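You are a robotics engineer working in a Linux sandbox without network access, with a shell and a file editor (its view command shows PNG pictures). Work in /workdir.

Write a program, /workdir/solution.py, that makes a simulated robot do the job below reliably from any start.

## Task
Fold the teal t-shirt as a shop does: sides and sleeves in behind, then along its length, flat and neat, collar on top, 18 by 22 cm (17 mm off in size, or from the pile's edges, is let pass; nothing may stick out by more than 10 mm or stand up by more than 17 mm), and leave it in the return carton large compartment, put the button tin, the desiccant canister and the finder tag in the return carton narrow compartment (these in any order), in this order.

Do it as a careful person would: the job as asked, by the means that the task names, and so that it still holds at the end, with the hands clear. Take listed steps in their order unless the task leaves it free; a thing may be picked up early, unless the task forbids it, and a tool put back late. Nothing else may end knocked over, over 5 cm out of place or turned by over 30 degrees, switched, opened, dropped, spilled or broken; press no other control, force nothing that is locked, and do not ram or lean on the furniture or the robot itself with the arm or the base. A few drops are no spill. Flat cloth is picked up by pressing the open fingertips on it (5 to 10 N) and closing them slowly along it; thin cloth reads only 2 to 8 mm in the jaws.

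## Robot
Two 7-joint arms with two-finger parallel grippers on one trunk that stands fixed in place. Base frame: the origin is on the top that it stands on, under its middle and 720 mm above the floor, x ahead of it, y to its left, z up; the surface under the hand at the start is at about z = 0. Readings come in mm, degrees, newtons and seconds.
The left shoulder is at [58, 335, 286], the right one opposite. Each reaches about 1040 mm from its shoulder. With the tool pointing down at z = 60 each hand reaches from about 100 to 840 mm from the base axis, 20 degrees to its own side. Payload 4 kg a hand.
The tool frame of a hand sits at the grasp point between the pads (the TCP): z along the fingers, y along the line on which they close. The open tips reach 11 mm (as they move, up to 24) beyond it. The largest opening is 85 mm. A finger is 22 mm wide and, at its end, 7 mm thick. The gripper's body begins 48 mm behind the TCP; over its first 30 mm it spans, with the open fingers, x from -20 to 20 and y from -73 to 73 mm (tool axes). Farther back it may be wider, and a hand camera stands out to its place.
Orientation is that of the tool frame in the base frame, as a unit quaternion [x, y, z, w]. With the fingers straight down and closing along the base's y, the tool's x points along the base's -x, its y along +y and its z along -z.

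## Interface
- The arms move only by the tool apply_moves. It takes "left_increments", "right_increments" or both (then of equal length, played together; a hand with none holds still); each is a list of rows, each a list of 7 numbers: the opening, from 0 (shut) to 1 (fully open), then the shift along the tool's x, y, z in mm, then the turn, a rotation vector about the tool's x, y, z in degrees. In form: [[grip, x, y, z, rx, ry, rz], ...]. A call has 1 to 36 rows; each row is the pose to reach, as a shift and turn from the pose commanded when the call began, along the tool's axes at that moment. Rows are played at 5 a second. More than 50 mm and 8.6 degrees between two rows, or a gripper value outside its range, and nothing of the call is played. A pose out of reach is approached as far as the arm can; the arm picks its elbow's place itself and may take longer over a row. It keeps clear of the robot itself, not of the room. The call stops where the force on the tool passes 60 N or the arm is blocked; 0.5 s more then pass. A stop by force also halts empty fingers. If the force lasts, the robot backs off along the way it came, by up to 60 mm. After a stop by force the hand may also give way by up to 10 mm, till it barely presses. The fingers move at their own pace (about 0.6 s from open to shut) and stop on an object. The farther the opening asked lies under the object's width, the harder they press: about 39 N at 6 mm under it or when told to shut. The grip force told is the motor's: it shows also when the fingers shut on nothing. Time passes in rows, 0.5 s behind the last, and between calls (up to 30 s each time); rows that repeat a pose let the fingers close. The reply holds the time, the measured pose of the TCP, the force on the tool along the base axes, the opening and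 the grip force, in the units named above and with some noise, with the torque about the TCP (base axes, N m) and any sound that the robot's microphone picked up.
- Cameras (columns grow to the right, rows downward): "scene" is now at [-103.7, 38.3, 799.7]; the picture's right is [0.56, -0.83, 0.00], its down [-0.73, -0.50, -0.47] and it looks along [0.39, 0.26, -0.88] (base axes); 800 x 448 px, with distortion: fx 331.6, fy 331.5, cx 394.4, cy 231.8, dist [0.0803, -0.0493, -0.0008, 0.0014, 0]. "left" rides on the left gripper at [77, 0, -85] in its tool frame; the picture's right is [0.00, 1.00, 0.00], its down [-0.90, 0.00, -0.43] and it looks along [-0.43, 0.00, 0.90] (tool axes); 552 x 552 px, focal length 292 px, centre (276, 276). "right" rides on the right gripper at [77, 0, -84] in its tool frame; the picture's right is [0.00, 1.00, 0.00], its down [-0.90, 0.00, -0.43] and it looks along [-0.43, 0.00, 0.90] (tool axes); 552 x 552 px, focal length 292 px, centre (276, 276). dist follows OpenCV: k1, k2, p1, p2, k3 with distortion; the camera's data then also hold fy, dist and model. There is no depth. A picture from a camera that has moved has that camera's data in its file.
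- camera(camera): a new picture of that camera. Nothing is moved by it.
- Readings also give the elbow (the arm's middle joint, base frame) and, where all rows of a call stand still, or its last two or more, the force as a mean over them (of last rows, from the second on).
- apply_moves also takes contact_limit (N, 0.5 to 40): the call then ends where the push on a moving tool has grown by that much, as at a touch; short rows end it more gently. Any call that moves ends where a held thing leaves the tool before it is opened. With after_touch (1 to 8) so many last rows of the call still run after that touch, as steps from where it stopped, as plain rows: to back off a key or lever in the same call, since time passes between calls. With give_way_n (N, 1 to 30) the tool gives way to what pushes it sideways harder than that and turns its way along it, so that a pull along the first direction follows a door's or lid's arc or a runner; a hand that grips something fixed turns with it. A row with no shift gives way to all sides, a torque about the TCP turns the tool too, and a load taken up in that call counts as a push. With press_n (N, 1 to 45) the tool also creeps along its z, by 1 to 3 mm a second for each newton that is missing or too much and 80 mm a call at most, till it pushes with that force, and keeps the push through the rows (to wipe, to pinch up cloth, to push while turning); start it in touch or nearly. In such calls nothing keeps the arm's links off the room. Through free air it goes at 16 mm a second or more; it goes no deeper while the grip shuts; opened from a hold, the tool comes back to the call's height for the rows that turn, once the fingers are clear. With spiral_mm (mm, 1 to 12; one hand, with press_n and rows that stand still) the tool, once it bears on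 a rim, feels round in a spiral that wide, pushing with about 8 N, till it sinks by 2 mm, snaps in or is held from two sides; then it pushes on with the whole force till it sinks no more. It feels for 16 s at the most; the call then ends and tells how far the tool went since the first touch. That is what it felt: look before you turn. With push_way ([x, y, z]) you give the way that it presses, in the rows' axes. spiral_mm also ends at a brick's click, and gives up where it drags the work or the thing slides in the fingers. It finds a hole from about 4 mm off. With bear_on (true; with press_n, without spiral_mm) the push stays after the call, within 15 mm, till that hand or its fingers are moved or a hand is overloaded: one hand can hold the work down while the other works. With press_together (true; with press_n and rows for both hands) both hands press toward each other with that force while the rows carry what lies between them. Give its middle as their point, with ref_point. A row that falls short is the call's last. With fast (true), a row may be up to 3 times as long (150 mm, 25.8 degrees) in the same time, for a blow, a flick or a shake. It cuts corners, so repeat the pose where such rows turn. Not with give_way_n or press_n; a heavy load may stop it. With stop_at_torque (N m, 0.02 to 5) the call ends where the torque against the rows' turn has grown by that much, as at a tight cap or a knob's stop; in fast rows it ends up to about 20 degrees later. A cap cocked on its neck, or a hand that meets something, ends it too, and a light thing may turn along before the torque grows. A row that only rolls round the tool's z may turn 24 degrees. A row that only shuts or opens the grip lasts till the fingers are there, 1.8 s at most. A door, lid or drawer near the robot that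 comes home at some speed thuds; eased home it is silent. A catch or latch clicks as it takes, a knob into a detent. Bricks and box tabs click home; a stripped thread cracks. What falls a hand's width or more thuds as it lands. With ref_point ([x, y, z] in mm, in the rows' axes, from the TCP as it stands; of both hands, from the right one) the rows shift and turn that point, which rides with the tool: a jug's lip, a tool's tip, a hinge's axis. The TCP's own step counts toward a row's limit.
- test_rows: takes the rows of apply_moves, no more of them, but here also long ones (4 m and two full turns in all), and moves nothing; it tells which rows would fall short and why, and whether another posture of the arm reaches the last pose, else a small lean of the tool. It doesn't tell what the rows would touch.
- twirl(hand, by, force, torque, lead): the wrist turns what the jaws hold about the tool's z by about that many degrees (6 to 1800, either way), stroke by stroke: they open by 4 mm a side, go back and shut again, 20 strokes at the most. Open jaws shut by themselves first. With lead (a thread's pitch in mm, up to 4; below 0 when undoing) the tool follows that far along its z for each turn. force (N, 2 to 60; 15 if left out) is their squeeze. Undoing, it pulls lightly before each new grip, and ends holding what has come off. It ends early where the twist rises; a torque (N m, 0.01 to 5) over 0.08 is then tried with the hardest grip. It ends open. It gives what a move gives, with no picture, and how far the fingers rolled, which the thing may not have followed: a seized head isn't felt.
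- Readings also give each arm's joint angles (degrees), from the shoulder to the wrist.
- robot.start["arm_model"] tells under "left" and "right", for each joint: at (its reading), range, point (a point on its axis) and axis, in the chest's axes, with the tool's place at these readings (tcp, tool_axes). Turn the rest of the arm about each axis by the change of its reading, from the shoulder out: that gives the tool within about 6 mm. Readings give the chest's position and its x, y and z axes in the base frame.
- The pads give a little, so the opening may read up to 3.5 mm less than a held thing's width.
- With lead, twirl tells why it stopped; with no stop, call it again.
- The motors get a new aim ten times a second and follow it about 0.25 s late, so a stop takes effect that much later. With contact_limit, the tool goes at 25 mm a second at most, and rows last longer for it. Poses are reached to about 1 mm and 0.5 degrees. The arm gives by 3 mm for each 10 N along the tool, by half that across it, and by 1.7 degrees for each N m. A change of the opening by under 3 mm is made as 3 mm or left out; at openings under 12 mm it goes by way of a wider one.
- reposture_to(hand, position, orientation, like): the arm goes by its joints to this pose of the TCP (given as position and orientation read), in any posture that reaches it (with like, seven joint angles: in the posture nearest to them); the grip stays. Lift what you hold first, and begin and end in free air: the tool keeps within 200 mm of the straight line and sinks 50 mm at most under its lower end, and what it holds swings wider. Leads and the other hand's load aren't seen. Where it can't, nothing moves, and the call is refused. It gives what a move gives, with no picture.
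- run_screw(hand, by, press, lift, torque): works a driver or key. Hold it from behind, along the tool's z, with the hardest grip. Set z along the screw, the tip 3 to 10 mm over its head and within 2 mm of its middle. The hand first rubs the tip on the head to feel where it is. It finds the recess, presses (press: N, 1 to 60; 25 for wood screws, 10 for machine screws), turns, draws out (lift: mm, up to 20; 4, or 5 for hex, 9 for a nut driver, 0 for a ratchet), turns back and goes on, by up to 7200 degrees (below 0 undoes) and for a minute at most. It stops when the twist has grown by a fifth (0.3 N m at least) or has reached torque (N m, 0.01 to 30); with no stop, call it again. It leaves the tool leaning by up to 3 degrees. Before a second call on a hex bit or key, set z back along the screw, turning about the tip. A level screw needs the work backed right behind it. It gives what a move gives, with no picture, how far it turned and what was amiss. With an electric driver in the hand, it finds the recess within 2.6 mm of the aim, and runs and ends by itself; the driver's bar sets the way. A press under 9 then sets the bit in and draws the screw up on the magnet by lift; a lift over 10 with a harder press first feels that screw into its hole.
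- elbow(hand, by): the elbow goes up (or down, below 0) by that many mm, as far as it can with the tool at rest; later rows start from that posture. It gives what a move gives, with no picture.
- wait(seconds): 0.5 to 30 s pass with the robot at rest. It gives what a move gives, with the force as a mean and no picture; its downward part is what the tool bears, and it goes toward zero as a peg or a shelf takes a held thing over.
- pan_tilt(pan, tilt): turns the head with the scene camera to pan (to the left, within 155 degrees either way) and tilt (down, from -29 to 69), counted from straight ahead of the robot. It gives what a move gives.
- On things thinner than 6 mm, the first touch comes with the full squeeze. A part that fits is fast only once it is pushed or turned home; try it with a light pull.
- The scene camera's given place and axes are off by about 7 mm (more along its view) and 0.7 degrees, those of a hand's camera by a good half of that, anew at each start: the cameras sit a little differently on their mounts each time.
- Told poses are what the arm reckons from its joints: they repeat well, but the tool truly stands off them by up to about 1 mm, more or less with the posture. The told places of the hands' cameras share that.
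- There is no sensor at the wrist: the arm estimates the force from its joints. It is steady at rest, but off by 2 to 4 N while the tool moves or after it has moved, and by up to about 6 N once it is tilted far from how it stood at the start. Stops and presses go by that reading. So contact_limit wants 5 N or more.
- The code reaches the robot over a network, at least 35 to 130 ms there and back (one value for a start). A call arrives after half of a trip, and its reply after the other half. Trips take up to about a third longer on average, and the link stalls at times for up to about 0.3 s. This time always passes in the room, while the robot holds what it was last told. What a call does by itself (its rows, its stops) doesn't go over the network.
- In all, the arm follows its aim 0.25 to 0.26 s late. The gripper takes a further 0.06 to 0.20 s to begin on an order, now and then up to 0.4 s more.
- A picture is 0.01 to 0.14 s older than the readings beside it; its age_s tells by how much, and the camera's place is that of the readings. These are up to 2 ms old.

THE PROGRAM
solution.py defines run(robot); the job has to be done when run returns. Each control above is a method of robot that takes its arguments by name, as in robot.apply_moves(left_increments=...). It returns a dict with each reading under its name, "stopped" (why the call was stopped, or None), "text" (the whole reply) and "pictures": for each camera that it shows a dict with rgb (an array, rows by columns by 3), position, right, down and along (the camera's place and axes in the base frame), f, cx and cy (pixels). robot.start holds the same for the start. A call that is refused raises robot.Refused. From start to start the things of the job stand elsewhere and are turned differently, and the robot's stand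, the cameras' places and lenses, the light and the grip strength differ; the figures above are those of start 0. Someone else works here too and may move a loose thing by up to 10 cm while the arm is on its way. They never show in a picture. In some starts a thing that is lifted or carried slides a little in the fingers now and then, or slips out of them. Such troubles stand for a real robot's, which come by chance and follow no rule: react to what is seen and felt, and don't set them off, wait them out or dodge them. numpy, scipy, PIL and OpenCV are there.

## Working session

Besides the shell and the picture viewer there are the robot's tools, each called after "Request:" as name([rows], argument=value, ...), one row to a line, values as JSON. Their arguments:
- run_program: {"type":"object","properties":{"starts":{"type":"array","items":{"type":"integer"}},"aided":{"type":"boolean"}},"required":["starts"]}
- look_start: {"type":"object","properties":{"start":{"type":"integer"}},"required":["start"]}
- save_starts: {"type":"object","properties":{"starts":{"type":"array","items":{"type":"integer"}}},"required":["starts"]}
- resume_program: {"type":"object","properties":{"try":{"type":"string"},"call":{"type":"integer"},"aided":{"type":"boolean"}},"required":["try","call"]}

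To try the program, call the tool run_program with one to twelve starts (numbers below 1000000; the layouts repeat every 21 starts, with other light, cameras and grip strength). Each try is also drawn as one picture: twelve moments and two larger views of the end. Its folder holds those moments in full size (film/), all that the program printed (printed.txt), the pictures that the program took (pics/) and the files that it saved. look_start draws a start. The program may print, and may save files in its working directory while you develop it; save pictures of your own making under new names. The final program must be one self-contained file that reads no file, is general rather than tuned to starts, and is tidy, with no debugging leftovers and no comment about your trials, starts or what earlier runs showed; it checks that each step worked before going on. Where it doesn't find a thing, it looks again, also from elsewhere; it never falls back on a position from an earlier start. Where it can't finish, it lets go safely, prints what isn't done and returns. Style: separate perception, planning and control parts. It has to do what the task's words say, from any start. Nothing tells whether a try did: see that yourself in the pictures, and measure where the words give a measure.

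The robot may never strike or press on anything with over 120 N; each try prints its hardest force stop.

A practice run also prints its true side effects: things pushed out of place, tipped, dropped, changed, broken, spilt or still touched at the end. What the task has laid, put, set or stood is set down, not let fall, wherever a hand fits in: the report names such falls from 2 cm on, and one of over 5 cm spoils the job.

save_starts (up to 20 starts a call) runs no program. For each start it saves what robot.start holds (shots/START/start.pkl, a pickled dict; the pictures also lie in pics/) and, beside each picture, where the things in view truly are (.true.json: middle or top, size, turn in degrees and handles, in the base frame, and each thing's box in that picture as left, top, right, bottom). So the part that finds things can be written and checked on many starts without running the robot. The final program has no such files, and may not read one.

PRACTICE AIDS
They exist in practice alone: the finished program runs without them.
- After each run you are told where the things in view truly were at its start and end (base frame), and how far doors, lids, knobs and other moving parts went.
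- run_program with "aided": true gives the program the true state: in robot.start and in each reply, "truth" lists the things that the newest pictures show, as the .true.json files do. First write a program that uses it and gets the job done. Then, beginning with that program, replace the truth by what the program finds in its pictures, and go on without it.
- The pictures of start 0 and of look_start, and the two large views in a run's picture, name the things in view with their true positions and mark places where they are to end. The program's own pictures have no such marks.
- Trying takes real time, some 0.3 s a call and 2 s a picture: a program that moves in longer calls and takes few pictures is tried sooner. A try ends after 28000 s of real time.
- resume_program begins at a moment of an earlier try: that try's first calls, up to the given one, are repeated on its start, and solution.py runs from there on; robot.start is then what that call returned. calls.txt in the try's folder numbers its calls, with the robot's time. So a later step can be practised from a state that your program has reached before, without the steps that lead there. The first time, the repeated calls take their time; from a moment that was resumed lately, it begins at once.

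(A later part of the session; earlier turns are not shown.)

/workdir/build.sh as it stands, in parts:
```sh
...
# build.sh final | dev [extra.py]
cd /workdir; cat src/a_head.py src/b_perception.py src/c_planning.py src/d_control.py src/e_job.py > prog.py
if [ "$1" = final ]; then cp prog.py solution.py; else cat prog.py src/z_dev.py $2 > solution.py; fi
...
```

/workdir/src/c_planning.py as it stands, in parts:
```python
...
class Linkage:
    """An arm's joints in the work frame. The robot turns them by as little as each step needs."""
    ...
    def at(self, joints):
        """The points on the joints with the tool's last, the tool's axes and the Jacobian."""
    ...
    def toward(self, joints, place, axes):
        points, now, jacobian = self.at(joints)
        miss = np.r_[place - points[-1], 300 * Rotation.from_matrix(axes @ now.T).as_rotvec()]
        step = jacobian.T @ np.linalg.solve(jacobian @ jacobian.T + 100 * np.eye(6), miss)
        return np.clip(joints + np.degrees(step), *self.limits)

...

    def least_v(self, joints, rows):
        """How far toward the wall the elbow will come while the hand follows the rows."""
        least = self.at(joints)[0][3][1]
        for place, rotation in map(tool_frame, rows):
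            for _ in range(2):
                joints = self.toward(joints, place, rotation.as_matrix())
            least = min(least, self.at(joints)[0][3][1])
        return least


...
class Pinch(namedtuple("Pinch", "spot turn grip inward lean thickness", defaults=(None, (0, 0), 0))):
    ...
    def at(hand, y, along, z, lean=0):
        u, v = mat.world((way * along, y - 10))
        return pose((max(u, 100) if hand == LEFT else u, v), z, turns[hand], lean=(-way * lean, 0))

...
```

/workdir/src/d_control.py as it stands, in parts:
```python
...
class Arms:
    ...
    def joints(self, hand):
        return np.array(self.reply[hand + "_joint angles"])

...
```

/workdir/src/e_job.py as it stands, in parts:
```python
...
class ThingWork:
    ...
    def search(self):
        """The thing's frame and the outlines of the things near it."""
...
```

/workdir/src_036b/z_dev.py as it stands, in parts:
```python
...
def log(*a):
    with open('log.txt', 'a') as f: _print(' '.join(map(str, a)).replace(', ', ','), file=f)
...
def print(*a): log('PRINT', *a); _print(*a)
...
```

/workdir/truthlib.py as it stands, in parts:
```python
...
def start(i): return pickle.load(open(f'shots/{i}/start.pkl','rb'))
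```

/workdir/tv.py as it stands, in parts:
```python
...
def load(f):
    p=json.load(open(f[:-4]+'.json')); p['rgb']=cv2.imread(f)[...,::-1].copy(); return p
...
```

View /workdir/view/a.png

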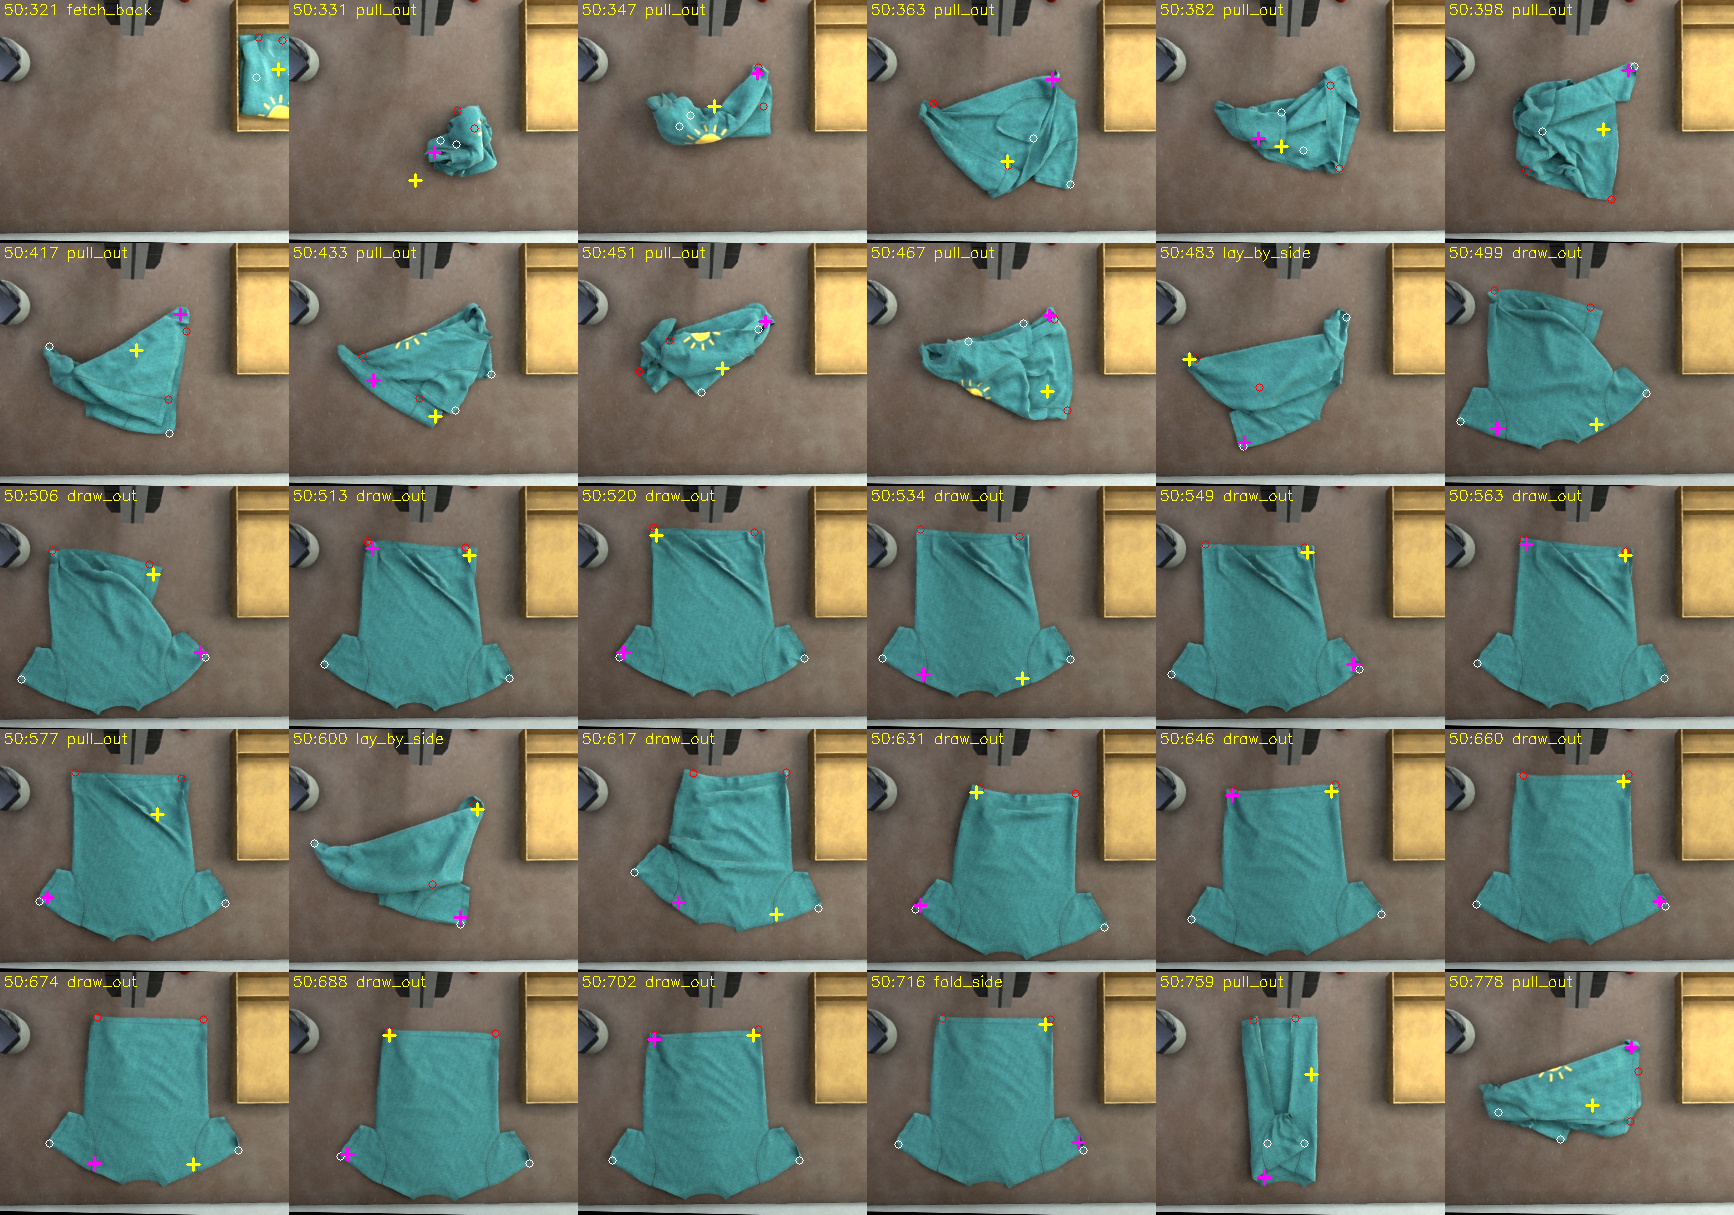

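```bash
cd /workdir && awk '/^\[(52[1-9]|53[0-9]|54[0-9]) /||/^\[(71[7-9]|7[2-5][0-9]) /' runs/037_start50/log.txt | cut -c1-170; echo; for d in runs/037_*; do echo $d $(grep -c "release<pinch" $d/log.txt) $(grep -c "BODY" $d/log.txt); done
```

```text
[521 7825 t=1288.8] pinch<draw_out 13 L[157,31,122] t-91 l[0,15] w37.3 F[1,0,1] | R[69,-273,125] t89 l[0,-21] w38.9 F[0,1,0] 
[522 7830 t=1290.4] pinch<draw_out 5 L[157,31,4] t-91 l[0,15] w37.5 F[1,1,8] | R[69,-273,5] t89 l[0,-21] w38.9 F[0,1,4] 
[523 7841 t=1291.8] pinch<draw_out 4 L[175,31,4] t-91 l[0,15] w1.9 F[0,-1,5] | R[88,-273,5] t89 l[0,-21] w2.4 F[1,0,3] 
[524 7860 t=1294.7] draw<draw_out 7 L[113,28,7] t-93 l[-15,18] w1.9 F[1,1,3] | R[15,-280,8] t90 l[-6,-21] w2.4 F[1,1,-1] 
[525 7868 t=1296.5] release<draw_out 5 L[113,28,102] t-93 l[-14,18] w30.0 F[2,0,0] | R[15,-280,102] t90 l[-6,-21] w30.0 F[0,1,-1] 
[526 7872 t=1300.0] look<survey 12 L[303,-111,459] t-91 l[0,-10] w0.0 F[0,0,2] | R[64,-319,231] t-1 l[-17,0] w30.0 F[1,1,-1] 
[527 7874 t=1300.9] swing<unwind reposture_to L[303,-110,459] t-91 l[0,-10] w0.0 F[-1,0,2] | R[64,-319,231] t-1 l[-17,0] w30.0 F[1,0,-1] 
[528 7875 t=1301.8] swing<unwind reposture_to L[303,-111,459] t-91 l[0,-10] w0.0 F[0,1,2] | R[64,-319,231] t-1 l[-17,0] w30.0 F[1,0,-1] 
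[529 7876 t=1302.7] swing<unwind reposture_to L[303,-110,459] t-91 l[0,-10] w0.0 F[-1,1,2] | R[64,-319,231] t-1 l[-17,0] w30.0 F[1,1,-1] 
[530 7877 t=1303.7] swing<unwind reposture_to L[303,-111,459] t-91 l[0,-10] w0.0 F[-2,0,2] | R[64,-319,231] t-1 l[-17,0] w30.0 F[1,0,-1] 
[531 7879 t=1304.6] swing<unwind reposture_to L[303,-111,459] t-91 l[0,-10] w0.0 F[-1,0,2] | R[64,-319,231] t-1 l[-17,0] w30.0 F[1,0,-1] 
[532 7880 t=1305.5] swing<unwind reposture_to L[303,-110,459] t-91 l[0,-10] w0.0 F[0,0,2] | R[64,-319,231] t-1 l[-17,0] w30.0 F[1,1,-1] 
[533 7882 t=1306.5] swing<unwind reposture_to L[303,-111,459] t-91 l[0,-10] w0.0 F[-1,0,2] | R[64,-319,231] t-1 l[-17,0] w30.0 F[1,0,-1] 
[535 7891 t=1310.9] pinch<draw_out 15 L[380,-357,120] t19 l[0,0] w39.7 F[0,1,1] | R[111,-347,122] t-21 l[-3,0] w38.9 F[3,0,-1] 
[536 7896 t=1312.5] pinch<draw_out 5 L[380,-357,1] t19 l[0,0] w40.0 F[-2,1,7] | R[111,-347,3] t-21 l[-3,0] w39.2 F[2,0,4] 
[537 7908 t=1314.1] pinch<draw_out 5 L[374,-340,2] t19 l[0,0] w1.9 F[1,0,6] | R[118,-330,2] t-21 l[-3,0] w2.4 F[2,-1,3] 
[538 7921 t=1315.9] draw<draw_out 6 L[382,-383,8] t19 l[0,-9] w1.9 F[-1,0,3] | R[114,-378,8] t-21 l[-3,-9] w1.9 F[3,1,-1] 
[539 7929 t=1317.7] release<draw_out 5 L[382,-382,102] t19 l[0,-9] w30.0 F[0,0,2] | R[114,-379,103] t-21 l[-3,-9] w30.0 F[1,2,-1] 
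[540 7933 t=1321.2] look<survey 14 L[304,-111,458] t-91 l[0,-10] w0.0 F[0,1,2] | R[64,-319,231] t-1 l[-17,0] w30.0 F[2,-1,0] 
[541 7934 t=1322.2] swing<unwind reposture_to L[303,-111,458] t-91 l[0,-10] w0.0 F[0,1,2] | R[64,-319,231] t-1 l[-17,0] w30.0 F[2,-1,0] 
[542 7935 t=1323.1] swing<unwind reposture_to L[303,-111,458] t-91 l[0,-10] w0.0 F[0,0,2] | R[64,-319,231] t-1 l[-17,0] w30.0 F[2,-1,0] 
[543 7935 t=1324.0] swing<unwind reposture_to L[303,-111,458] t-91 l[0,-10] w0.0 F[0,0,1] | R[64,-319,231] t-1 l[-17,0] w30.0 F[2,-1,0] 
[544 7936 t=1325.0] swing<unwind reposture_to L[303,-111,458] t-91 l[0,-10] w0.0 F[0,0,2] | R[64,-319,231] t-1 l[-17,0] w30.0 F[2,-1,0] 
[545 7937 t=1325.9] swing<unwind reposture_to L[303,-111,458] t-91 l[0,-10] w0.0 F[0,1,1] | R[64,-319,231] t-1 l[-17,0] w30.0 F[2,-1,0] 
[546 7938 t=1326.8] swing<unwind reposture_to L[303,-111,458] t-91 l[0,-10] w0.0 F[-1,0,2] | R[64,-319,231] t-1 l[-17,0] w30.0 F[2,-1,0] 
[547 7939 t=1327.7] swing<unwind reposture_to L[303,-111,458] t-91 l[0,-10] w0.0 F[-1,0,3] | R[64,-319,231] t-1 l[-17,0] w30.0 F[2,-1,0] 
[548 7941 t=1329.4] swing<unwind reposture_to L[303,-111,458] t-91 l[0,-10] w0.0 F[-1,0,2] | R[64,-319,230] t-1 l[-17,0] w30.0 F[2,1,-1] 
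[717 8987 t=1601.2] pinch<fold_side 13 L[452,22,122] t-91 l[0,9] w37.3 F[0,0,1] | R[537,-282,121] t89 l[6,0] w38.3 F[1,2,-2] 
[718 8992 t=1602.8] pinch<fold_side 5 L[452,23,3] t-91 l[0,9] w37.5 F[1,0,5] | R[538,-282,3] t89 l[3,0] w38.9 F[2,2,5] 
[719 9004 t=1604.2] pinch<fold_side 4 L[434,23,3] t-91 l[0,9] w2.7 F[1,2,6] | R[520,-282,3] t89 l[3,0] w2.7 F[2,3,2] 
[720 9047 t=1608.2] draw<fold_side 17 L[331,24,9] t-87 l[30,14] w2.4 F[1,1,2] | R[234,-278,10] t90 l[6,0] w2.7 F[1,1,-1] 
[721 9061 t=1610.0] release<fold_side 5 L[331,24,105] t-87 l[30,14] w29.7 F[2,1,0] | R[234,-279,105] t89 l[6,0] w29.7 F[2,2,-2] 
[722 9066 t=1613.5] look<survey 12 L[303,-110,458] t-91 l[0,-10] w0.0 F[-1,1,1] | R[65,-319,231] t-1 l[-17,0] w29.7 F[2,1,0] 
[723 9068 t=1615.0] swing<unwind reposture_to L[303,-110,459] t-91 l[0,-10] w0.0 F[-1,0,2] | R[65,-319,231] t-1 l[-17,0] w29.7 F[2,1,0] 
[724 9070 t=1615.8] swing<unwind reposture_to L[303,-111,459] t-91 l[0,-10] w0.0 F[0,0,2] | R[65,-319,231] t-1 l[-17,0] w29.7 F[2,1,0] 
[725 9072 t=1616.8] swing<unwind reposture_to L[303,-111,459] t-91 l[0,-10] w0.0 F[0,1,2] | R[65,-319,231] t-1 l[-17,0] w29.7 F[2,1,0] 
[726 9074 t=1617.7] swing<unwind reposture_to L[303,-111,458] t-91 l[0,-10] w0.0 F[1,0,3] | R[65,-319,231] t-1 l[-17,0] w29.7 F[2,1,0] 
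[727 9076 t=1618.8] swing<unwind reposture_to L[303,-111,459] t-91 l[0,-10] w0.0 F[1,0,2] | R[65,-319,231] t-1 l[-17,0] w29.7 F[2,1,0] 
[728 9077 t=1619.8] swing<unwind reposture_to L[303,-111,459] t-91 l[0,-10] w0.0 F[0,-1,2] | R[65,-319,231] t-1 l[-17,0] w29.7 F[2,1,0] 
[729 9079 t=1620.7] swing<unwind reposture_to L[303,-111,459] t-91 l[0,-10] w0.0 F[-1,0,2] | R[65,-319,231] t-1 l[-17,0] w29.7 F[2,1,0] 
[731 9089 t=1624.8] pinch<fold_side 13 L[152,27,122] t-91 l[0,15] w37.3 F[0,1,1] | R[49,-276,125] t89 l[0,-24] w38.9 F[0,3,0] 
[732 9096 t=1626.4] pinch<fold_side 5 L[153,27,4] t-91 l[1,15] w37.3 F[0,0,6] | R[49,-276,6] t89 l[0,-24] w38.9 F[0,2,6] 
[733 9110 t=1627.8] pinch<fold_side 4 L[170,26,4] t-91 l[0,15] w2.7 F[-1,0,4] | R[67,-276,6] t89 l[0,-24] w2.4 F[0,3,4] 
[734 9144 t=1632.3] draw<fold_side 19 L[250,25,10] t-94 l[-30,12] w2.7 F[0,0,3] | R[350,-279,10] t89 l[-25,1] w2.4 F[3,1,1] 
[735 9155 t=1634.2] release<fold_side 5 L[250,25,105] t-94 l[-30,12] w29.7 F[0,1,3] | R[351,-280,107] t89 l[-25,0] w29.7 F[2,1,1] 
[736 9158 t=1637.4] look<survey 12 L[303,-111,459] t-91 l[0,-10] w0.0 F[-1,0,0] | R[65,-319,230] t-1 l[-17,0] w29.7 F[2,1,0] 
[737 9159 t=1639.1] swing<unwind reposture_to L[303,-111,458] t-91 l[0,-10] w0.0 F[-1,0,2] | R[65,-319,230] t-1 l[-17,0] w29.7 F[3,1,-1] 
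[738 9161 t=1640.6] swing<unwind reposture_to L[304,-110,459] t-91 l[0,-10] w0.0 F[-1,0,1] | R[65,-319,230] t-1 l[-17,0] w29.7 F[3,1,-1] 
[739 9163 t=1641.8] swing<unwind reposture_to L[303,-110,459] t-91 l[0,-10] w0.0 F[0,-1,1] | R[65,-319,230] t-1 l[-17,0] w29.7 F[3,1,-1] 
[740 9164 t=1642.7] swing<unwind reposture_to L[304,-110,459] t-91 l[0,-10] w0.0 F[0,0,1] | R[65,-319,230] t-1 l[-17,0] w29.7 F[3,1,-1] 
[741 9165 t=1643.6] swing<unwind reposture_to L[304,-110,459] t-91 l[0,-10] w0.0 F[0,-1,1] | R[65,-319,230] t-1 l[-17,0] w29.7 F[3,1,-1] 
[742 9166 t=1644.5] swing<unwind reposture_to L[304,-110,459] t-91 l[0,-10] w0.0 F[-1,-1,2] | R[65,-319,230] t-1 l[-17,0] w29.7 F[3,1,-1] 
[743 9167 t=1645.4] swing<unwind reposture_to L[304,-110,459] t-91 l[0,-10] w0.0 F[0,0,2] | R[65,-319,230] t-1 l[-17,0] w29.7 F[3,1,-1] 
[744 9168 t=1646.3] swing<unwind reposture_to L[304,-110,459] t-91 l[0,-10] w0.0 F[-1,0,1] | R[65,-319,230] t-1 l[-17,0] w29.7 F[3,1,-1] 
[745 9170 t=1647.7] swing<unwind reposture_to L[303,-110,459] t-91 l[0,-10] w0.0 F[-1,0,1] | R[65,-319,230] t-1 l[-17,0] w29.7 F[3,3,-2] 
[747 9174 t=1650.1] release<put_down 5 L[303,-110,459] t-91 l[0,-10] w0.0 F[0,0,1] | R[64,-319,325] t-1 l[-17,0] w33.5 F[3,0,-1] 
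[748 9176 t=1651.3] put_down<do_job 3 L[304,-110,459] t-91 l[0,-10] w0.0 F[-1,0,1] | R[64,-320,230] t-1 l[-17,0] w33.5 F[3,0,0] 
[749 9179 t=1653.3] release<put_down 6 L[303,-111,554] t-92 l[3,-15] w34.0 F[-1,0,0] | R[64,-320,230] t-1 l[-17,0] w33.5 F[2,0,0] 
[750 9184 t=1656.5] put_down<do_job 12 L[637,107,359] t-1 l[0,0] w0.0 F[-1,0,0] | R[64,-320,231] t-1 l[-17,0] w33.5 F[2,0,0] 
[751 9188 t=1660.2] look<survey 12 L[304,-110,459] t-91 l[0,-10] w0.0 F[-1,-1,2] | R[64,-320,230] t-1 l[-17,0] w33.5 F[3,0,0] 
[752 9190 t=1661.9] swing<unwind reposture_to L[303,-111,458] t-91 l[0,-10] w0.0 F[0,-2,1] | R[64,-320,230] t-1 l[-17,0] w33.5 F[2,0,0] 
[753 9191 t=1662.8] swing<unwind reposture_to L[303,-111,458] t-91 l[0,-10] w0.0 F[-1,-1,2] | R[64,-320,230] t-1 l[-17,0] w33.5 F[3,0,0] 
[754 9193 t=1663.7] swing<unwind reposture_to L[303,-111,458] t-91 l[0,-10] w0.0 F[-1,-1,2] | R[64,-320,230] t-1 l[-17,0] w33.5 F[3,0,0] 
[755 9194 t=1664.7] swing<unwind reposture_to L[303,-111,458] t-91 l[0,-10] w0.0 F[-1,0,2] | R[64,-320,230] t-1 l[-17,0] w33.5 F[3,0,0] 
[756 9195 t=1665.6] swing<unwind reposture_to L[303,-111,458] t-91 l[0,-10] w0.0 F[1,0,2] | R[64,-320,230] t-1 l[-17,0] w33.5 F[2,0,0] 
[757 9197 t=1666.5] swing<unwind reposture_to L[303,-111,458] t-91 l[0,-10] w0.0 F[0,0,2] | R[64,-320,230] t-1 l[-17,0] w33.5 F[2,0,0] 
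[758 9198 t=1667.4] swing<unwind reposture_to L[303,-111,458] t-91 l[0,-10] w0.0 F[1,0,2] | R[64,-320,230] t-1 l[-17,0] w33.5 F[2,0,0] 

runs/037_start50 4 50
runs/037_start51 0 10
runs/037_start52 0 6
runs/037_start53 0 10
runs/037_start54 0 6
runs/037_start55 0 6
runs/037_start56 0 6
runs/037_start57 0 10
runs/037_start58 0 10
runs/037_start59 0 6
runs/037_start70 0 22
runs/037_start91 1 10
```

```bash
cd /workdir && awk '($1>=500 && $1<=550) || ($1>=736 && $1<=758)' runs/037_start50/joints.txt; grep -c "swing<unwind" runs/03[67]_*/log.txt | sed 's/runs.//; s/.log.txt//' | paste -s
```

```text
500 pinch Lq[33,39,-2,83,2,59,-101]e[335,-64,615] Rq[52,15,23,125,-7,44,0]e[-76,-269,691]
501 pinch Lq[34,49,-2,88,2,43,-101]e[343,-118,564] Rq[43,34,13,132,-20,20,12]e[42,-290,636]
502 pinch Lq[34,47,-2,93,2,40,-101]e[339,-109,574] Rq[46,34,13,131,-20,21,9]e[43,-278,636]
503 draw Lq[31,49,-3,87,0,36,-97]e[356,-115,563] Rq[54,35,24,130,-13,20,3]e[50,-245,630]
504 release Lq[31,40,-4,84,1,47,-98]e[349,-71,607] Rq[62,21,34,125,-4,38,-3]e[-42,-235,677]
505 look Lq[14,-8,-18,82,-5,96,12]e[250,245,702] Rq[63,11,30,108,-2,79,13]e[-107,-255,698]
507 pinch Lq[11,13,-13,129,4,39,22]e[331,119,697] Rq[47,62,8,33,-7,82,90]e[181,-269,482]
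508 pinch Lq[18,32,-5,136,12,12,14]e[383,-6,642] Rq[47,71,7,35,-7,74,89]e[206,-269,423]
509 pinch Lq[22,32,-4,138,11,10,12]e[368,-9,644] Rq[48,68,8,43,-8,70,91]e[198,-263,446]
510 draw Lq[0,31,-7,138,16,12,24]e[430,44,648] Rq[42,73,8,30,-8,75,96]e[210,-302,409]
511 release Lq[-9,14,-17,132,7,35,32]e[361,135,694] Rq[42,64,7,32,-7,78,96]e[187,-301,469]
512 look Lq[-1,-8,-30,81,-7,96,15]e[234,241,702] Rq[62,11,30,108,-2,78,13]e[-109,-257,698]
514 pinch Lq[-10,12,-16,129,5,39,39]e[353,145,697] Rq[84,30,3,100,-2,51,50]e[-26,-149,652]
515 pinch Lq[-1,32,-6,137,16,11,30]e[441,39,642] Rq[84,42,3,105,-3,33,52]e[31,-103,599]
516 pinch Lq[3,31,-5,140,15,9,27]e[425,32,646] Rq[82,43,2,102,-3,35,53]e[40,-106,594]
517 draw Lq[-6,30,-7,140,15,15,32]e[445,63,649] Rq[87,42,2,102,-2,36,50]e[23,-93,598]
518 release Lq[-15,14,-17,133,6,38,39]e[362,147,695] Rq[88,32,3,98,-2,50,50]e[-21,-127,641]
519 look Lq[-7,-9,-34,81,-8,96,17]e[224,240,701] Rq[63,11,30,108,-2,79,13]e[-108,-256,698]
521 pinch Lq[26,21,-56,130,11,50,-44]e[330,57,681] Rq[80,15,12,130,23,46,49]e[-99,-219,692]
522 pinch Lq[47,39,-33,138,31,25,-60]e[274,-70,616] Rq[83,36,18,137,29,19,38]e[11,-126,623]
523 pinch Lq[43,38,-32,139,32,25,-58]e[289,-66,619] Rq[80,36,16,134,28,21,40]e[18,-135,623]
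524 draw Lq[30,46,-43,137,27,21,-48]e[357,-96,583] Rq[79,35,12,140,26,22,40]e[12,-143,630]
525 release Lq[14,35,-66,133,15,40,-44]e[403,-7,635] Rq[76,16,7,136,21,44,49]e[-87,-220,690]
526 look Lq[-48,22,-122,81,24,101,-22]e[430,214,677] Rq[61,11,28,108,-2,79,12]e[-108,-258,698]
527 swing Lq[-50,21,-122,81,22,100,-20]e[420,219,680] Rq[61,11,28,108,-2,79,12]e[-108,-258,698]
528 swing Lq[-53,20,-122,81,21,99,-18]e[410,225,684] Rq[61,11,28,108,-2,79,12]e[-108,-258,698]
529 swing Lq[-51,21,-122,81,22,100,-19]e[418,221,681] Rq[61,11,28,108,-2,79,12]e[-108,-258,698]
530 swing Lq[-53,20,-122,81,21,100,-18]e[411,224,683] Rq[61,11,28,108,-2,79,12]e[-108,-258,698]
531 swing Lq[-50,21,-122,81,22,100,-20]e[420,219,680] Rq[61,11,28,108,-2,79,12]e[-108,-258,698]
532 swing Lq[-52,20,-122,81,21,100,-18]e[412,224,683] Rq[61,11,28,108,-2,79,12]e[-108,-258,698]
533 swing Lq[-50,21,-122,81,23,100,-20]e[422,218,680] Rq[61,11,28,108,-2,79,12]e[-108,-258,698]
535 pinch Lq[16,47,-36,75,28,66,-118]e[432,-71,575] Rq[56,18,30,123,-11,46,4]e[-62,-256,686]
536 pinch Lq[17,56,-33,81,34,53,-122]e[447,-113,521] Rq[46,35,18,129,-26,22,18]e[50,-279,631]
537 pinch Lq[16,54,-32,86,34,50,-124]e[444,-104,534] Rq[49,34,18,129,-26,23,15]e[49,-267,631]
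538 draw Lq[15,54,-32,87,37,41,-125]e[448,-98,539] Rq[56,35,28,130,-19,20,9]e[52,-233,627]
539 release Lq[13,46,-38,83,32,52,-122]e[443,-59,580] Rq[69,22,43,125,-9,39,3]e[-37,-216,673]
540 look Lq[-50,22,-122,81,23,100,-20]e[423,219,679] Rq[70,12,39,108,-4,79,15]e[-106,-245,697]
541 swing Lq[-52,20,-122,81,22,100,-19]e[414,223,682] Rq[70,12,39,108,-4,79,15]e[-105,-244,697]
542 swing Lq[-50,22,-122,81,23,100,-21]e[424,218,679] Rq[70,12,39,109,-4,79,15]e[-105,-244,697]
543 swing Lq[-52,20,-122,81,22,100,-19]e[414,223,682] Rq[70,12,39,108,-4,79,15]e[-105,-244,697]
544 swing Lq[-49,22,-122,81,23,100,-21]e[425,217,679] Rq[70,12,39,109,-4,79,15]e[-105,-244,697]
545 swing Lq[-52,20,-122,81,22,100,-19]e[413,223,682] Rq[70,12,39,108,-4,79,15]e[-105,-244,697]
546 swing Lq[-50,22,-122,81,23,100,-21]e[424,218,679] Rq[70,12,39,109,-4,79,15]e[-105,-244,697]
547 swing Lq[-52,20,-122,81,22,100,-19]e[415,223,682] Rq[70,12,39,108,-4,79,15]e[-105,-244,697]
548 swing Lq[-52,20,-122,81,22,100,-19]e[415,223,682] Rq[58,11,24,108,-1,78,11]e[-109,-263,698]
550 pinch Lq[-33,35,-79,129,40,61,-27]e[508,153,635] Rq[42,64,0,29,0,87,93]e[187,-299,469]
736 look Lq[-97,9,-141,81,5,96,3]e[300,249,702] Rq[41,11,4,108,1,78,7]e[-114,-286,699]
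737 swing Lq[-78,12,-130,81,10,96,-4]e[334,247,699] Rq[41,11,4,108,2,78,7]e[-113,-287,699]
738 swing Lq[-60,17,-123,81,17,98,-13]e[382,237,691] Rq[41,11,4,108,2,78,7]e[-113,-287,699]
739 swing Lq[-52,20,-122,81,22,100,-19]e[415,223,682] Rq[41,11,4,108,2,78,7]e[-113,-287,699]
740 swing Lq[-49,22,-122,81,24,101,-21]e[426,216,679] Rq[41,11,4,108,2,78,7]e[-113,-287,699]
741 swing Lq[-51,21,-122,81,22,100,-20]e[416,221,681] Rq[41,11,4,108,2,78,7]e[-113,-287,699]
742 swing Lq[-53,20,-122,81,21,99,-18]e[409,225,684] Rq[41,11,4,108,2,78,7]e[-113,-287,699]
743 swing Lq[-50,21,-122,81,23,100,-20]e[420,219,680] Rq[41,11,4,108,2,78,7]e[-113,-287,699]
744 swing Lq[-52,20,-122,81,22,100,-19]e[413,224,683] Rq[41,11,4,108,2,78,7]e[-113,-287,699]
745 swing Lq[-52,20,-122,81,22,100,-19]e[413,224,683] Rq[54,11,19,108,-1,78,10]e[-111,-269,699]
747 release Lq[-52,20,-122,81,22,100,-19]e[412,223,683] Rq[54,6,18,95,1,96,9]e[-145,-275,704]
748 put_down Lq[-52,20,-122,81,22,100,-19]e[413,224,683] Rq[52,11,17,108,0,78,10]e[-110,-271,699]
749 release Lq[-50,15,-123,62,24,111,-14]e[379,216,693] Rq[52,11,17,108,0,78,10]e[-111,-272,699]
750 put_down Lq[-84,38,-101,82,38,102,-54]e[465,361,621] Rq[52,11,17,108,0,78,10]e[-112,-272,699]
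751 look Lq[-49,22,-122,81,24,101,-21]e[427,215,678] Rq[52,11,17,108,0,78,10]e[-112,-272,699]
752 swing Lq[-51,21,-122,81,22,100,-20]e[417,220,681] Rq[52,11,17,108,0,78,10]e[-112,-272,699]
753 swing Lq[-52,20,-122,81,21,100,-18]e[411,224,683] Rq[52,11,17,108,0,78,10]e[-112,-272,699]
754 swing Lq[-50,21,-122,81,23,100,-20]e[421,219,680] Rq[52,11,17,108,0,78,10]e[-112,-272,699]
755 swing Lq[-52,20,-122,81,21,100,-18]e[411,224,683] Rq[52,11,17,108,0,78,10]e[-111,-272,699]
756 swing Lq[-50,21,-122,81,22,100,-20]e[419,219,681] Rq[52,11,17,108,0,78,10]e[-112,-272,699]
757 swing Lq[-52,20,-122,81,21,100,-18]e[411,224,683] Rq[52,11,17,108,0,78,10]e[-111,-272,699]
758 swing Lq[-50,21,-122,81,23,100,-20]e[420,219,681] Rq[52,11,17,108,0,78,10]e[-112,-271,699]
036_start36:15	036_start37:34	036_start38:13	036_start39:17	036_start40:11	036_start41:18	036_start42:13	036_start43:15	036_start44:28	036_start47:18	036_start48:116	036_start49:200	037_start50:156	037_start51:18	037_start52:9	037_start53:13	037_start54:8	037_start55:15	037_start56:13	037_start57:14	037_start58:19	037_start59:12	037_start70:144	037_start91:90
```

```bash
cd /workdir && python - <<'EOF'
import glob,re,numpy as np,pickle
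st=pickle.load(open(glob.glob('shots/*/start.pkl')[0],'rb')); print(st['arm_model']['left']['range'])
for d in sorted(glob.glob('runs/03[67]_*')):
    R=[(l.split()[0],l.split()[1],[eval(x) for x in re.findall(r'\[[-\d,]+\]',l)]) for l in open(d+'/joints.txt')]
    q=np.array([r[2][0] for r in R]); e=np.array([r[2][1] for r in R]); qr=np.array([r[2][2] for r in R]); er=np.array([r[2][3] for r in R])
    print(d[5:],'L j1',q[:,0].min(),q[:,0].max(),'j3',q[:,2].min(),q[:,2].max(),'ez',e[:,2].min(),'| R j3',qr[:,2].min(),qr[:,2].max(),'ev',er[:,1].min(),'ez',er[:,2].min())
EOF
awk '$2=="look"||$2=="swing"' runs/037_start91/joints.txt | sed -n 1,60p | cut -d' ' -f1-3 | paste - - -
```

```text
[[-175.0, 175.0], [-126.0, 126.0], [-175.0, 175.0], [2.0, 145.0], [-175.0, 175.0], [-117.0, 117.0], [-175.0, 175.0]]
036_start36 L j1 -53 84 j3 -55 50 ez 523 | R j3 -18 36 ev -352 ez 400
036_start37 L j1 -77 88 j3 -54 82 ez 489 | R j3 -24 47 ev -346 ez 393
036_start38 L j1 -69 81 j3 -55 65 ez 507 | R j3 -19 41 ev -355 ez 394
036_start39 L j1 -56 77 j3 -73 46 ez 517 | R j3 -20 41 ev -320 ez 393
036_start40 L j1 -60 82 j3 -51 71 ez 502 | R j3 -10 39 ev -313 ez 397
036_start41 L j1 -67 86 j3 -53 47 ez 525 | R j3 -20 40 ev -328 ez 391
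036_start42 L j1 -62 86 j3 -45 48 ez 522 | R j3 -14 40 ev -322 ez 400
036_start43 L j1 -54 82 j3 -58 67 ez 502 | R j3 -12 38 ev -325 ez 396
036_start44 L j1 -58 90 j3 -114 79 ez 102 | R j3 -20 52 ev -324 ez 389
036_start47 L j1 -55 90 j3 -64 71 ez 516 | R j3 -21 36 ev -362 ez 397
036_start48 L j1 -156 84 j3 -149 49 ez 347 | R j3 -18 46 ev -327 ez 393
036_start49 L j1 -164 50 j3 -155 27 ez 122 | R j3 -31 90 ev -335 ez 416
037_start50 L j1 -140 82 j3 -141 74 ez 476 | R j3 -18 46 ev -337 ez 395
037_start51 L j1 -60 91 j3 -63 53 ez 516 | R j3 -21 52 ev -321 ez 396
037_start52 L j1 -56 72 j3 -60 56 ez 514 | R j3 -15 40 ev -325 ez 398
037_start53 L j1 -61 82 j3 -78 71 ez 495 | R j3 -13 38 ev -320 ez 399
037_start54 L j1 -58 91 j3 -56 78 ez 485 | R j3 -14 33 ev -322 ez 394
037_start55 L j1 -83 88 j3 -65 74 ez 499 | R j3 -18 44 ev -325 ez 389
037_start56 L j1 -52 74 j3 -45 58 ez 511 | R j3 -20 36 ev -326 ez 390
037_start57 L j1 -77 81 j3 -64 68 ez 496 | R j3 -17 40 ev -330 ez 389
037_start58 L j1 -85 90 j3 -72 46 ez 525 | R j3 -19 38 ev -327 ez 393
037_start59 L j1 -60 88 j3 -63 76 ez 485 | R j3 -19 48 ev -322 ez 394
037_start70 L j1 -125 68 j3 -130 41 ez 319 | R j3 -24 42 ev -334 ez 412
037_start91 L j1 -127 47 j3 -138 29 ez 426 | R j3 -22 44 ev -335 ez 411
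3 look Lq[-12,19,-22,69,13,102,-143]e[391,124,685]	5 look Lq[-52,0,-24,90,-9,87,73]e[275,197,707]	7 look Lq[-52,2,-24,92,-9,84,73]e[284,198,706]
9 look Lq[-28,3,-70,85,2,84,2]e[294,195,706]	10 swing Lq[-22,2,-63,86,1,84,4]e[286,197,707]	11 swing Lq[-9,1,-49,86,0,84,5]e[281,197,707]
12 swing Lq[-9,1,-49,86,0,84,5]e[281,197,707]	13 swing Lq[-9,1,-49,86,0,84,5]e[281,197,707]	15 look Lq[-11,-13,-40,83,-12,97,14]e[196,252,695]
16 swing Lq[6,-11,-29,83,-7,97,8]e[230,258,699]	17 swing Lq[22,-10,-18,83,-4,96,4]e[252,261,700]	33 look Lq[12,-10,-26,83,-6,97,6]e[238,259,699]
43 look Lq[-45,-24,-49,83,-26,104,34]e[100,197,668]	44 swing Lq[-59,-32,-46,83,-33,111,46]e[57,143,642]	45 swing Lq[-59,-31,-46,83,-33,111,46]e[58,143,643]
46 swing Lq[-59,-31,-46,83,-33,111,46]e[58,143,643]	53 look Lq[-79,12,-138,83,11,97,-12]e[336,252,698]	54 swing Lq[-58,17,-129,82,18,98,-22]e[386,233,690]
55 swing Lq[-41,24,-126,82,26,103,-34]e[440,195,673]	56 swing Lq[-41,24,-126,82,26,103,-34]e[440,195,674]	57 swing Lq[-41,24,-126,82,26,103,-34]e[440,195,674]
58 swing Lq[-41,24,-126,82,26,103,-34]e[440,195,674]	59 swing Lq[-41,24,-126,82,26,103,-34]e[440,195,674]	60 swing Lq[-41,24,-126,82,26,103,-34]e[440,195,674]
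61 swing Lq[-41,24,-126,82,26,103,-34]e[440,195,674]	72 look Lq[-38,25,-126,82,28,104,-36]e[448,187,670]	73 swing Lq[-45,22,-126,82,24,102,-31]e[427,206,679]
74 swing Lq[-45,22,-126,82,24,102,-31]e[427,206,678]	75 swing Lq[-45,22,-126,82,24,102,-31]e[427,206,678]	76 swing Lq[-45,22,-126,82,24,102,-31]e[427,206,678]
77 swing Lq[-45,22,-126,82,24,102,-31]e[427,206,678]	78 swing Lq[-45,22,-126,82,24,102,-31]e[427,206,678]	79 swing Lq[-45,22,-126,82,24,102,-31]e[427,206,678]
86 look Lq[-50,20,-126,82,21,100,-27]e[412,218,684]	87 swing Lq[-44,22,-126,82,24,102,-31]e[428,204,678]	88 swing Lq[-45,22,-126,82,24,102,-30]e[427,205,678]
89 swing Lq[-45,22,-126,82,24,102,-30]e[427,205,678]	90 swing Lq[-45,22,-126,82,24,102,-30]e[427,205,678]	91 swing Lq[-45,22,-126,82,24,102,-30]e[427,205,678]
92 swing Lq[-45,22,-126,82,24,102,-30]e[427,205,678]	93 swing Lq[-45,22,-126,82,24,102,-30]e[427,205,678]	100 look Lq[-48,21,-126,82,23,101,-29]e[419,212,681]
101 swing Lq[-43,23,-126,82,25,102,-32]e[433,200,676]	102 swing Lq[-43,23,-126,82,25,102,-32]e[433,200,676]	103 swing Lq[-43,23,-126,82,25,102,-32]e[433,200,676]
104 swing Lq[-43,23,-126,82,25,102,-32]e[433,200,676]	105 swing Lq[-43,23,-126,82,25,102,-32]e[433,200,676]	106 swing Lq[-43,23,-126,82,25,102,-32]e[433,200,676]
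107 swing Lq[-43,23,-126,82,25,102,-32]e[433,200,676]	114 look Lq[-44,22,-126,82,25,102,-32]e[431,204,677]	115 swing Lq[-44,22,-126,82,25,102,-32]e[432,204,677]
116 swing Lq[-44,22,-126,82,25,102,-32]e[432,204,677]	117 swing Lq[-44,22,-126,82,25,102,-32]e[432,204,677]	118 swing Lq[-44,22,-126,82,25,102,-32]e[432,204,677]
119 swing Lq[-44,22,-126,82,25,102,-32]e[432,204,677]	120 swing Lq[-44,22,-126,82,25,102,-32]e[432,204,677]	121 swing Lq[-44,22,-126,82,25,102,-32]e[432,204,677]
128 look Lq[-42,23,-125,82,26,103,-33]e[436,197,675]	129 swing Lq[-45,22,-126,82,24,102,-31]e[426,206,679]	130 swing Lq[-43,23,-126,82,25,102,-32]e[433,199,676]
```

```bash
cd /workdir && python - <<'EOF'
import glob,re,numpy as np
for d in ['runs/036_start44','runs/036_start49','runs/037_start70']:
    R=[(l.split()[0],l.split()[1],[eval(x) for x in re.findall(r'\[[-\d,]+\]',l)]) for l in open(d+'/joints.txt')]
    i=int(np.argmin([r[2][1][2] for r in R])); print(d)
    L={re.match(r'\[(\d+)',l)[1]:l for l in open(d+'/log.txt') if l.startswith('[')}
    for r in R[max(0,i-7):i+4]: print(r[0],r[1],r[2][0],r[2][1],re.search(r'L\[.*?w',L[r[0]])[0])
EOF
```

```text
runs/036_start44
202 pinch [58, 42, -26, 116, 35, 31, -116] [218, -79, 603] L[68,-144,2] t-39 l[0,0] w
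203 pinch [58, 40, -26, 119, 36, 28, -117] [221, -71, 610] L[79,-130,2] t-39 l[0,0] w
204 draw [28, -12, 17, 85, 4, 106, 36] [257, 274, 698] L[425,23,451] t-91 l[0,0] w
206 swing [28, -12, 17, 85, 4, 106, 36] [256, 273, 698] L[425,23,450] t-91 l[0,0] w
207 draw [39, 39, -32, 140, 2, 15, -24] [310, -68, 616] L[111,25,12] t-93 l[-15,15] w
208 release [26, 22, -46, 134, -6, 37, -20] [332, 50, 678] L[111,25,107] t-92 l[-15,15] w
209 look [0, -10, -28, 82, -8, 97, 16] [227, 248, 700] L[304,-101,458] t-90 l[0,-10] w
211 pinch [38, -115, -80, 138, -49, 62, -38] [240, 568, 102] L[95,29,130] t-113 l[8,-72] w
212 pinch [48, -111, -114, 139, -64, 42, -64] [313, 581, 132] L[95,29,12] t-93 l[-4,-69] w
213 pinch [46, -109, -114, 138, -60, 45, -64] [300, 585, 141] L[113,29,11] t-100 l[2,-69] w
214 draw [-6, -10, -6, 85, -1, 106, 45] [220, 244, 699] L[426,23,450] t-91 l[0,0] w
runs/036_start49
124 pinch [36, 43, -22, 136, -16, 25, 7] [327, -89, 597] L[137,37,6] t-96 l[-18,24] w
125 release [33, 25, -25, 133, -17, 45, 4] [317, 22, 669] L[137,37,99] t-96 l[-18,24] w
126 put_down [-13, 1, 22, 91, 0, 88, -11] [288, 190, 706] L[597,128,359] t1 l[0,0] w
127 release [-13, 1, 22, 91, 0, 88, -11] [288, 190, 706] L[596,127,359] t1 l[0,0] w
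128 look [20, -10, -20, 83, -4, 96, 4] [250, 261, 700] L[267,-98,458] t-90 l[0,-10] w
130 pinch [36, -103, -86, 137, -44, 54, -49] [221, 596, 183] L[90,33,130] t-101 l[10,-69] w
131 pinch [44, -110, -109, 137, -64, 46, -62] [281, 585, 137] L[91,32,12] t-88 l[1,-67] w
132 pinch [50, -112, -112, 138, -61, 49, -68] [320, 576, 122] L[108,33,12] t-87 l[0,-69] w
133 draw [-2, -14, -8, 87, -2, 107, 38] [204, 267, 693] L[387,27,451] t-90 l[0,0] w
135 swing [-2, -14, -8, 87, -2, 107, 38] [204, 267, 693] L[387,27,451] t-90 l[0,0] w
136 draw [30, 45, -44, 137, 26, 21, -49] [361, -92, 586] L[111,25,12] t-92 l[-15,18] w
runs/037_start70
47 release [-43, 18, -41, 132, 7, 42, 41] [400, 193, 688] L[434,29,107] t-89 l[-10,0] w
48 look [-45, -24, -48, 83, -26, 104, 34] [97, 199, 667] L[266,-97,458] t-89 l[0,-10] w
49 swing [-58, -32, -46, 83, -33, 111, 46] [57, 146, 642] L[266,-97,458] t-89 l[0,-10] w
50 swing [-58, -31, -46, 83, -33, 111, 46] [57, 146, 643] L[266,-97,458] t-89 l[0,-10] w
51 swing [-58, -31, -46, 83, -33, 111, 46] [57, 146, 643] L[266,-97,458] t-89 l[0,-10] w
53 pinch [-119, -71, -87, 76, -72, 98, -48] [152, -190, 416] L[424,-343,119] t19 l[0,0] w
54 pinch [-118, -80, -93, 81, -80, 88, -45] [144, -204, 350] L[424,-343,1] t19 l[0,0] w
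55 pinch [-116, -85, -86, 86, -85, 94, -42] [128, -202, 319] L[418,-325,2] t19 l[0,0] w
56 draw [-117, -83, -88, 87, -92, 90, -42] [134, -203, 329] L[427,-367,7] t20 l[0,-9] w
57 release [-117, -76, -82, 84, -85, 96, -44] [140, -195, 385] L[428,-366,102] t21 l[0,-9] w
58 look [-51, -28, -47, 83, -29, 107, 40] [78, 177, 657] L[267,-97,458] t-90 l[0,-10] w
```

```bash
cd /workdir && python - <<'EOF'
def sub(p, pairs):
    s=open(p).read()
    for a,b in pairs:
        assert s.count(a)==1,(p,a,s.count(a))
        s=s.replace(a,b)
    open(p,'w').write(s)
sub('src/c_planning.py',[
('''    def least_v(self, joints, rows):
''','''    def untwisted(self, joints):
        """The joints with the upper arm's roll taken out, and the tool where it is."""
        points, axes, _ = self.at(joints)
        joints = joints - (joints[2], 0, 0, 0, joints[4], 0, 0)
        for _ in range(40):
            joints = self.toward(joints * (1, 1, 0, 1, 1, 1, 1), points[-1], axes)
        return joints

    def least_v(self, joints, rows):
''')])
EOF
./build.sh dev x4.py; cat > t34.py <<'EOF'
import glob,re,numpy as np,pickle,prog as S
from scipy.spatial.transform import Rotation as Rot
st=pickle.load(open(glob.glob('shots/*/start.pkl')[0],'rb')); K=S.Linkage(st,Rot.from_euler('z',-45,degrees=True),'left')
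out=[]
for d in sorted(glob.glob('runs/03[67]_*')):
    for l in open(d+'/joints.txt'):
        if l.split()[1]!='look': continue
        q=np.array(eval(re.findall(r'\[[-\d,]+\]',l)[0]),float)
        if abs(q[2])<=35: continue
        u=K.untwisted(q); p0,a0,_=K.at(q); p1,a1,_=K.at(u)
        P=[K.at(q+(u-q)*t)[0] for t in np.linspace(0,1,11)]
        out.append((np.linalg.norm(p1[-1]-p0[-1]),u[2],max(np.linalg.norm(p[-1]-p0[-1]) for p in P),min(p[-1][2]-p0[-1][2] for p in P),min(p[3][2] for p in P),p0[-1][2],*q,*u))
o=np.array(out); np.set_printoptions(linewidth=200,suppress=True,precision=0)
print(len(o)); print(o[:,:6].min(0)); print(o[:,:6].max(0)); print(np.percentile(o[:,2],[50,90,99]))
print(o[np.argsort(-o[:,2])[:8]]); print(o[np.argsort(o[:,5])[:4]])
EOF
python t34.py
```

```text
1430 solution.py
188
[  0.  -0.   0. -85. 519. 350.]
[  0.   0. 106.   0. 707. 488.]
[ 16.  71. 104.]
[[   0.    0.  106.  -83.  519.  381.  -72.   57. -129.   91.   49.  111.    1.  -29.    2.    0.   92.  -10.   84.   73.]
 [   0.    0.  105.  -85.  531.  386.  -73.   55. -128.   91.   48.  109.    3.  -28.    1.    0.   92.  -10.   83.   73.]
 [   0.    0.  104.  -83.  525.  382.  -73.   56. -128.   91.   48.  110.    2.  -29.    1.    0.   92.  -10.   84.   73.]
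 [   0.    0.   85.  -70.  555.  383.  -72.   51. -109.   75.   49.  105.   24.  -32.   14.    0.   76.  -10.   87.   76.]
 [   0.    0.   82.  -73.  649.  483.  -39.   31. -130.   83.   33.  108.  -38.   36.  -10.    0.   84.   -1.   96.    6.]
 [   0.    0.   79.  -70.  653.  484.  -30.   30. -128.   82.   33.  108.  -44.   45.   -9.    0.   83.   -0.   96.   -2.]
 [   0.    0.   78.  -69.  656.  485.  -31.   29. -128.   82.   32.  107.  -43.   47.  -10.    0.   83.   -0.   96.   -2.]
 [   0.    0.   77.  -68.  656.  480.  -31.   29. -128.   83.   32.  107.  -43.   47.  -10.    0.   84.    1.   96.   -2.]]
[[   0.    0.   73.  -70.  646.  350.  -41.   32. -118.  105.   34.   84.  -37.   38.   -8.    0.  106.   -0.   72.    6.]
 [   0.    0.   69.  -67.  653.  352.  -33.   30. -116.  104.   33.   83.  -42.   46.   -7.    0.  105.    0.   72.   -2.]
 [   0.    0.   69.  -67.  653.  352.  -33.   30. -116.  104.   33.   83.  -42.   46.   -7.    0.  105.    0.   72.   -2.]
 [   0.    0.   71.  -69.  649.  353.  -32.   31. -117.  104.   34.   84.  -44.   47.   -7.    0.  105.    0.   72.   -2.]]
```

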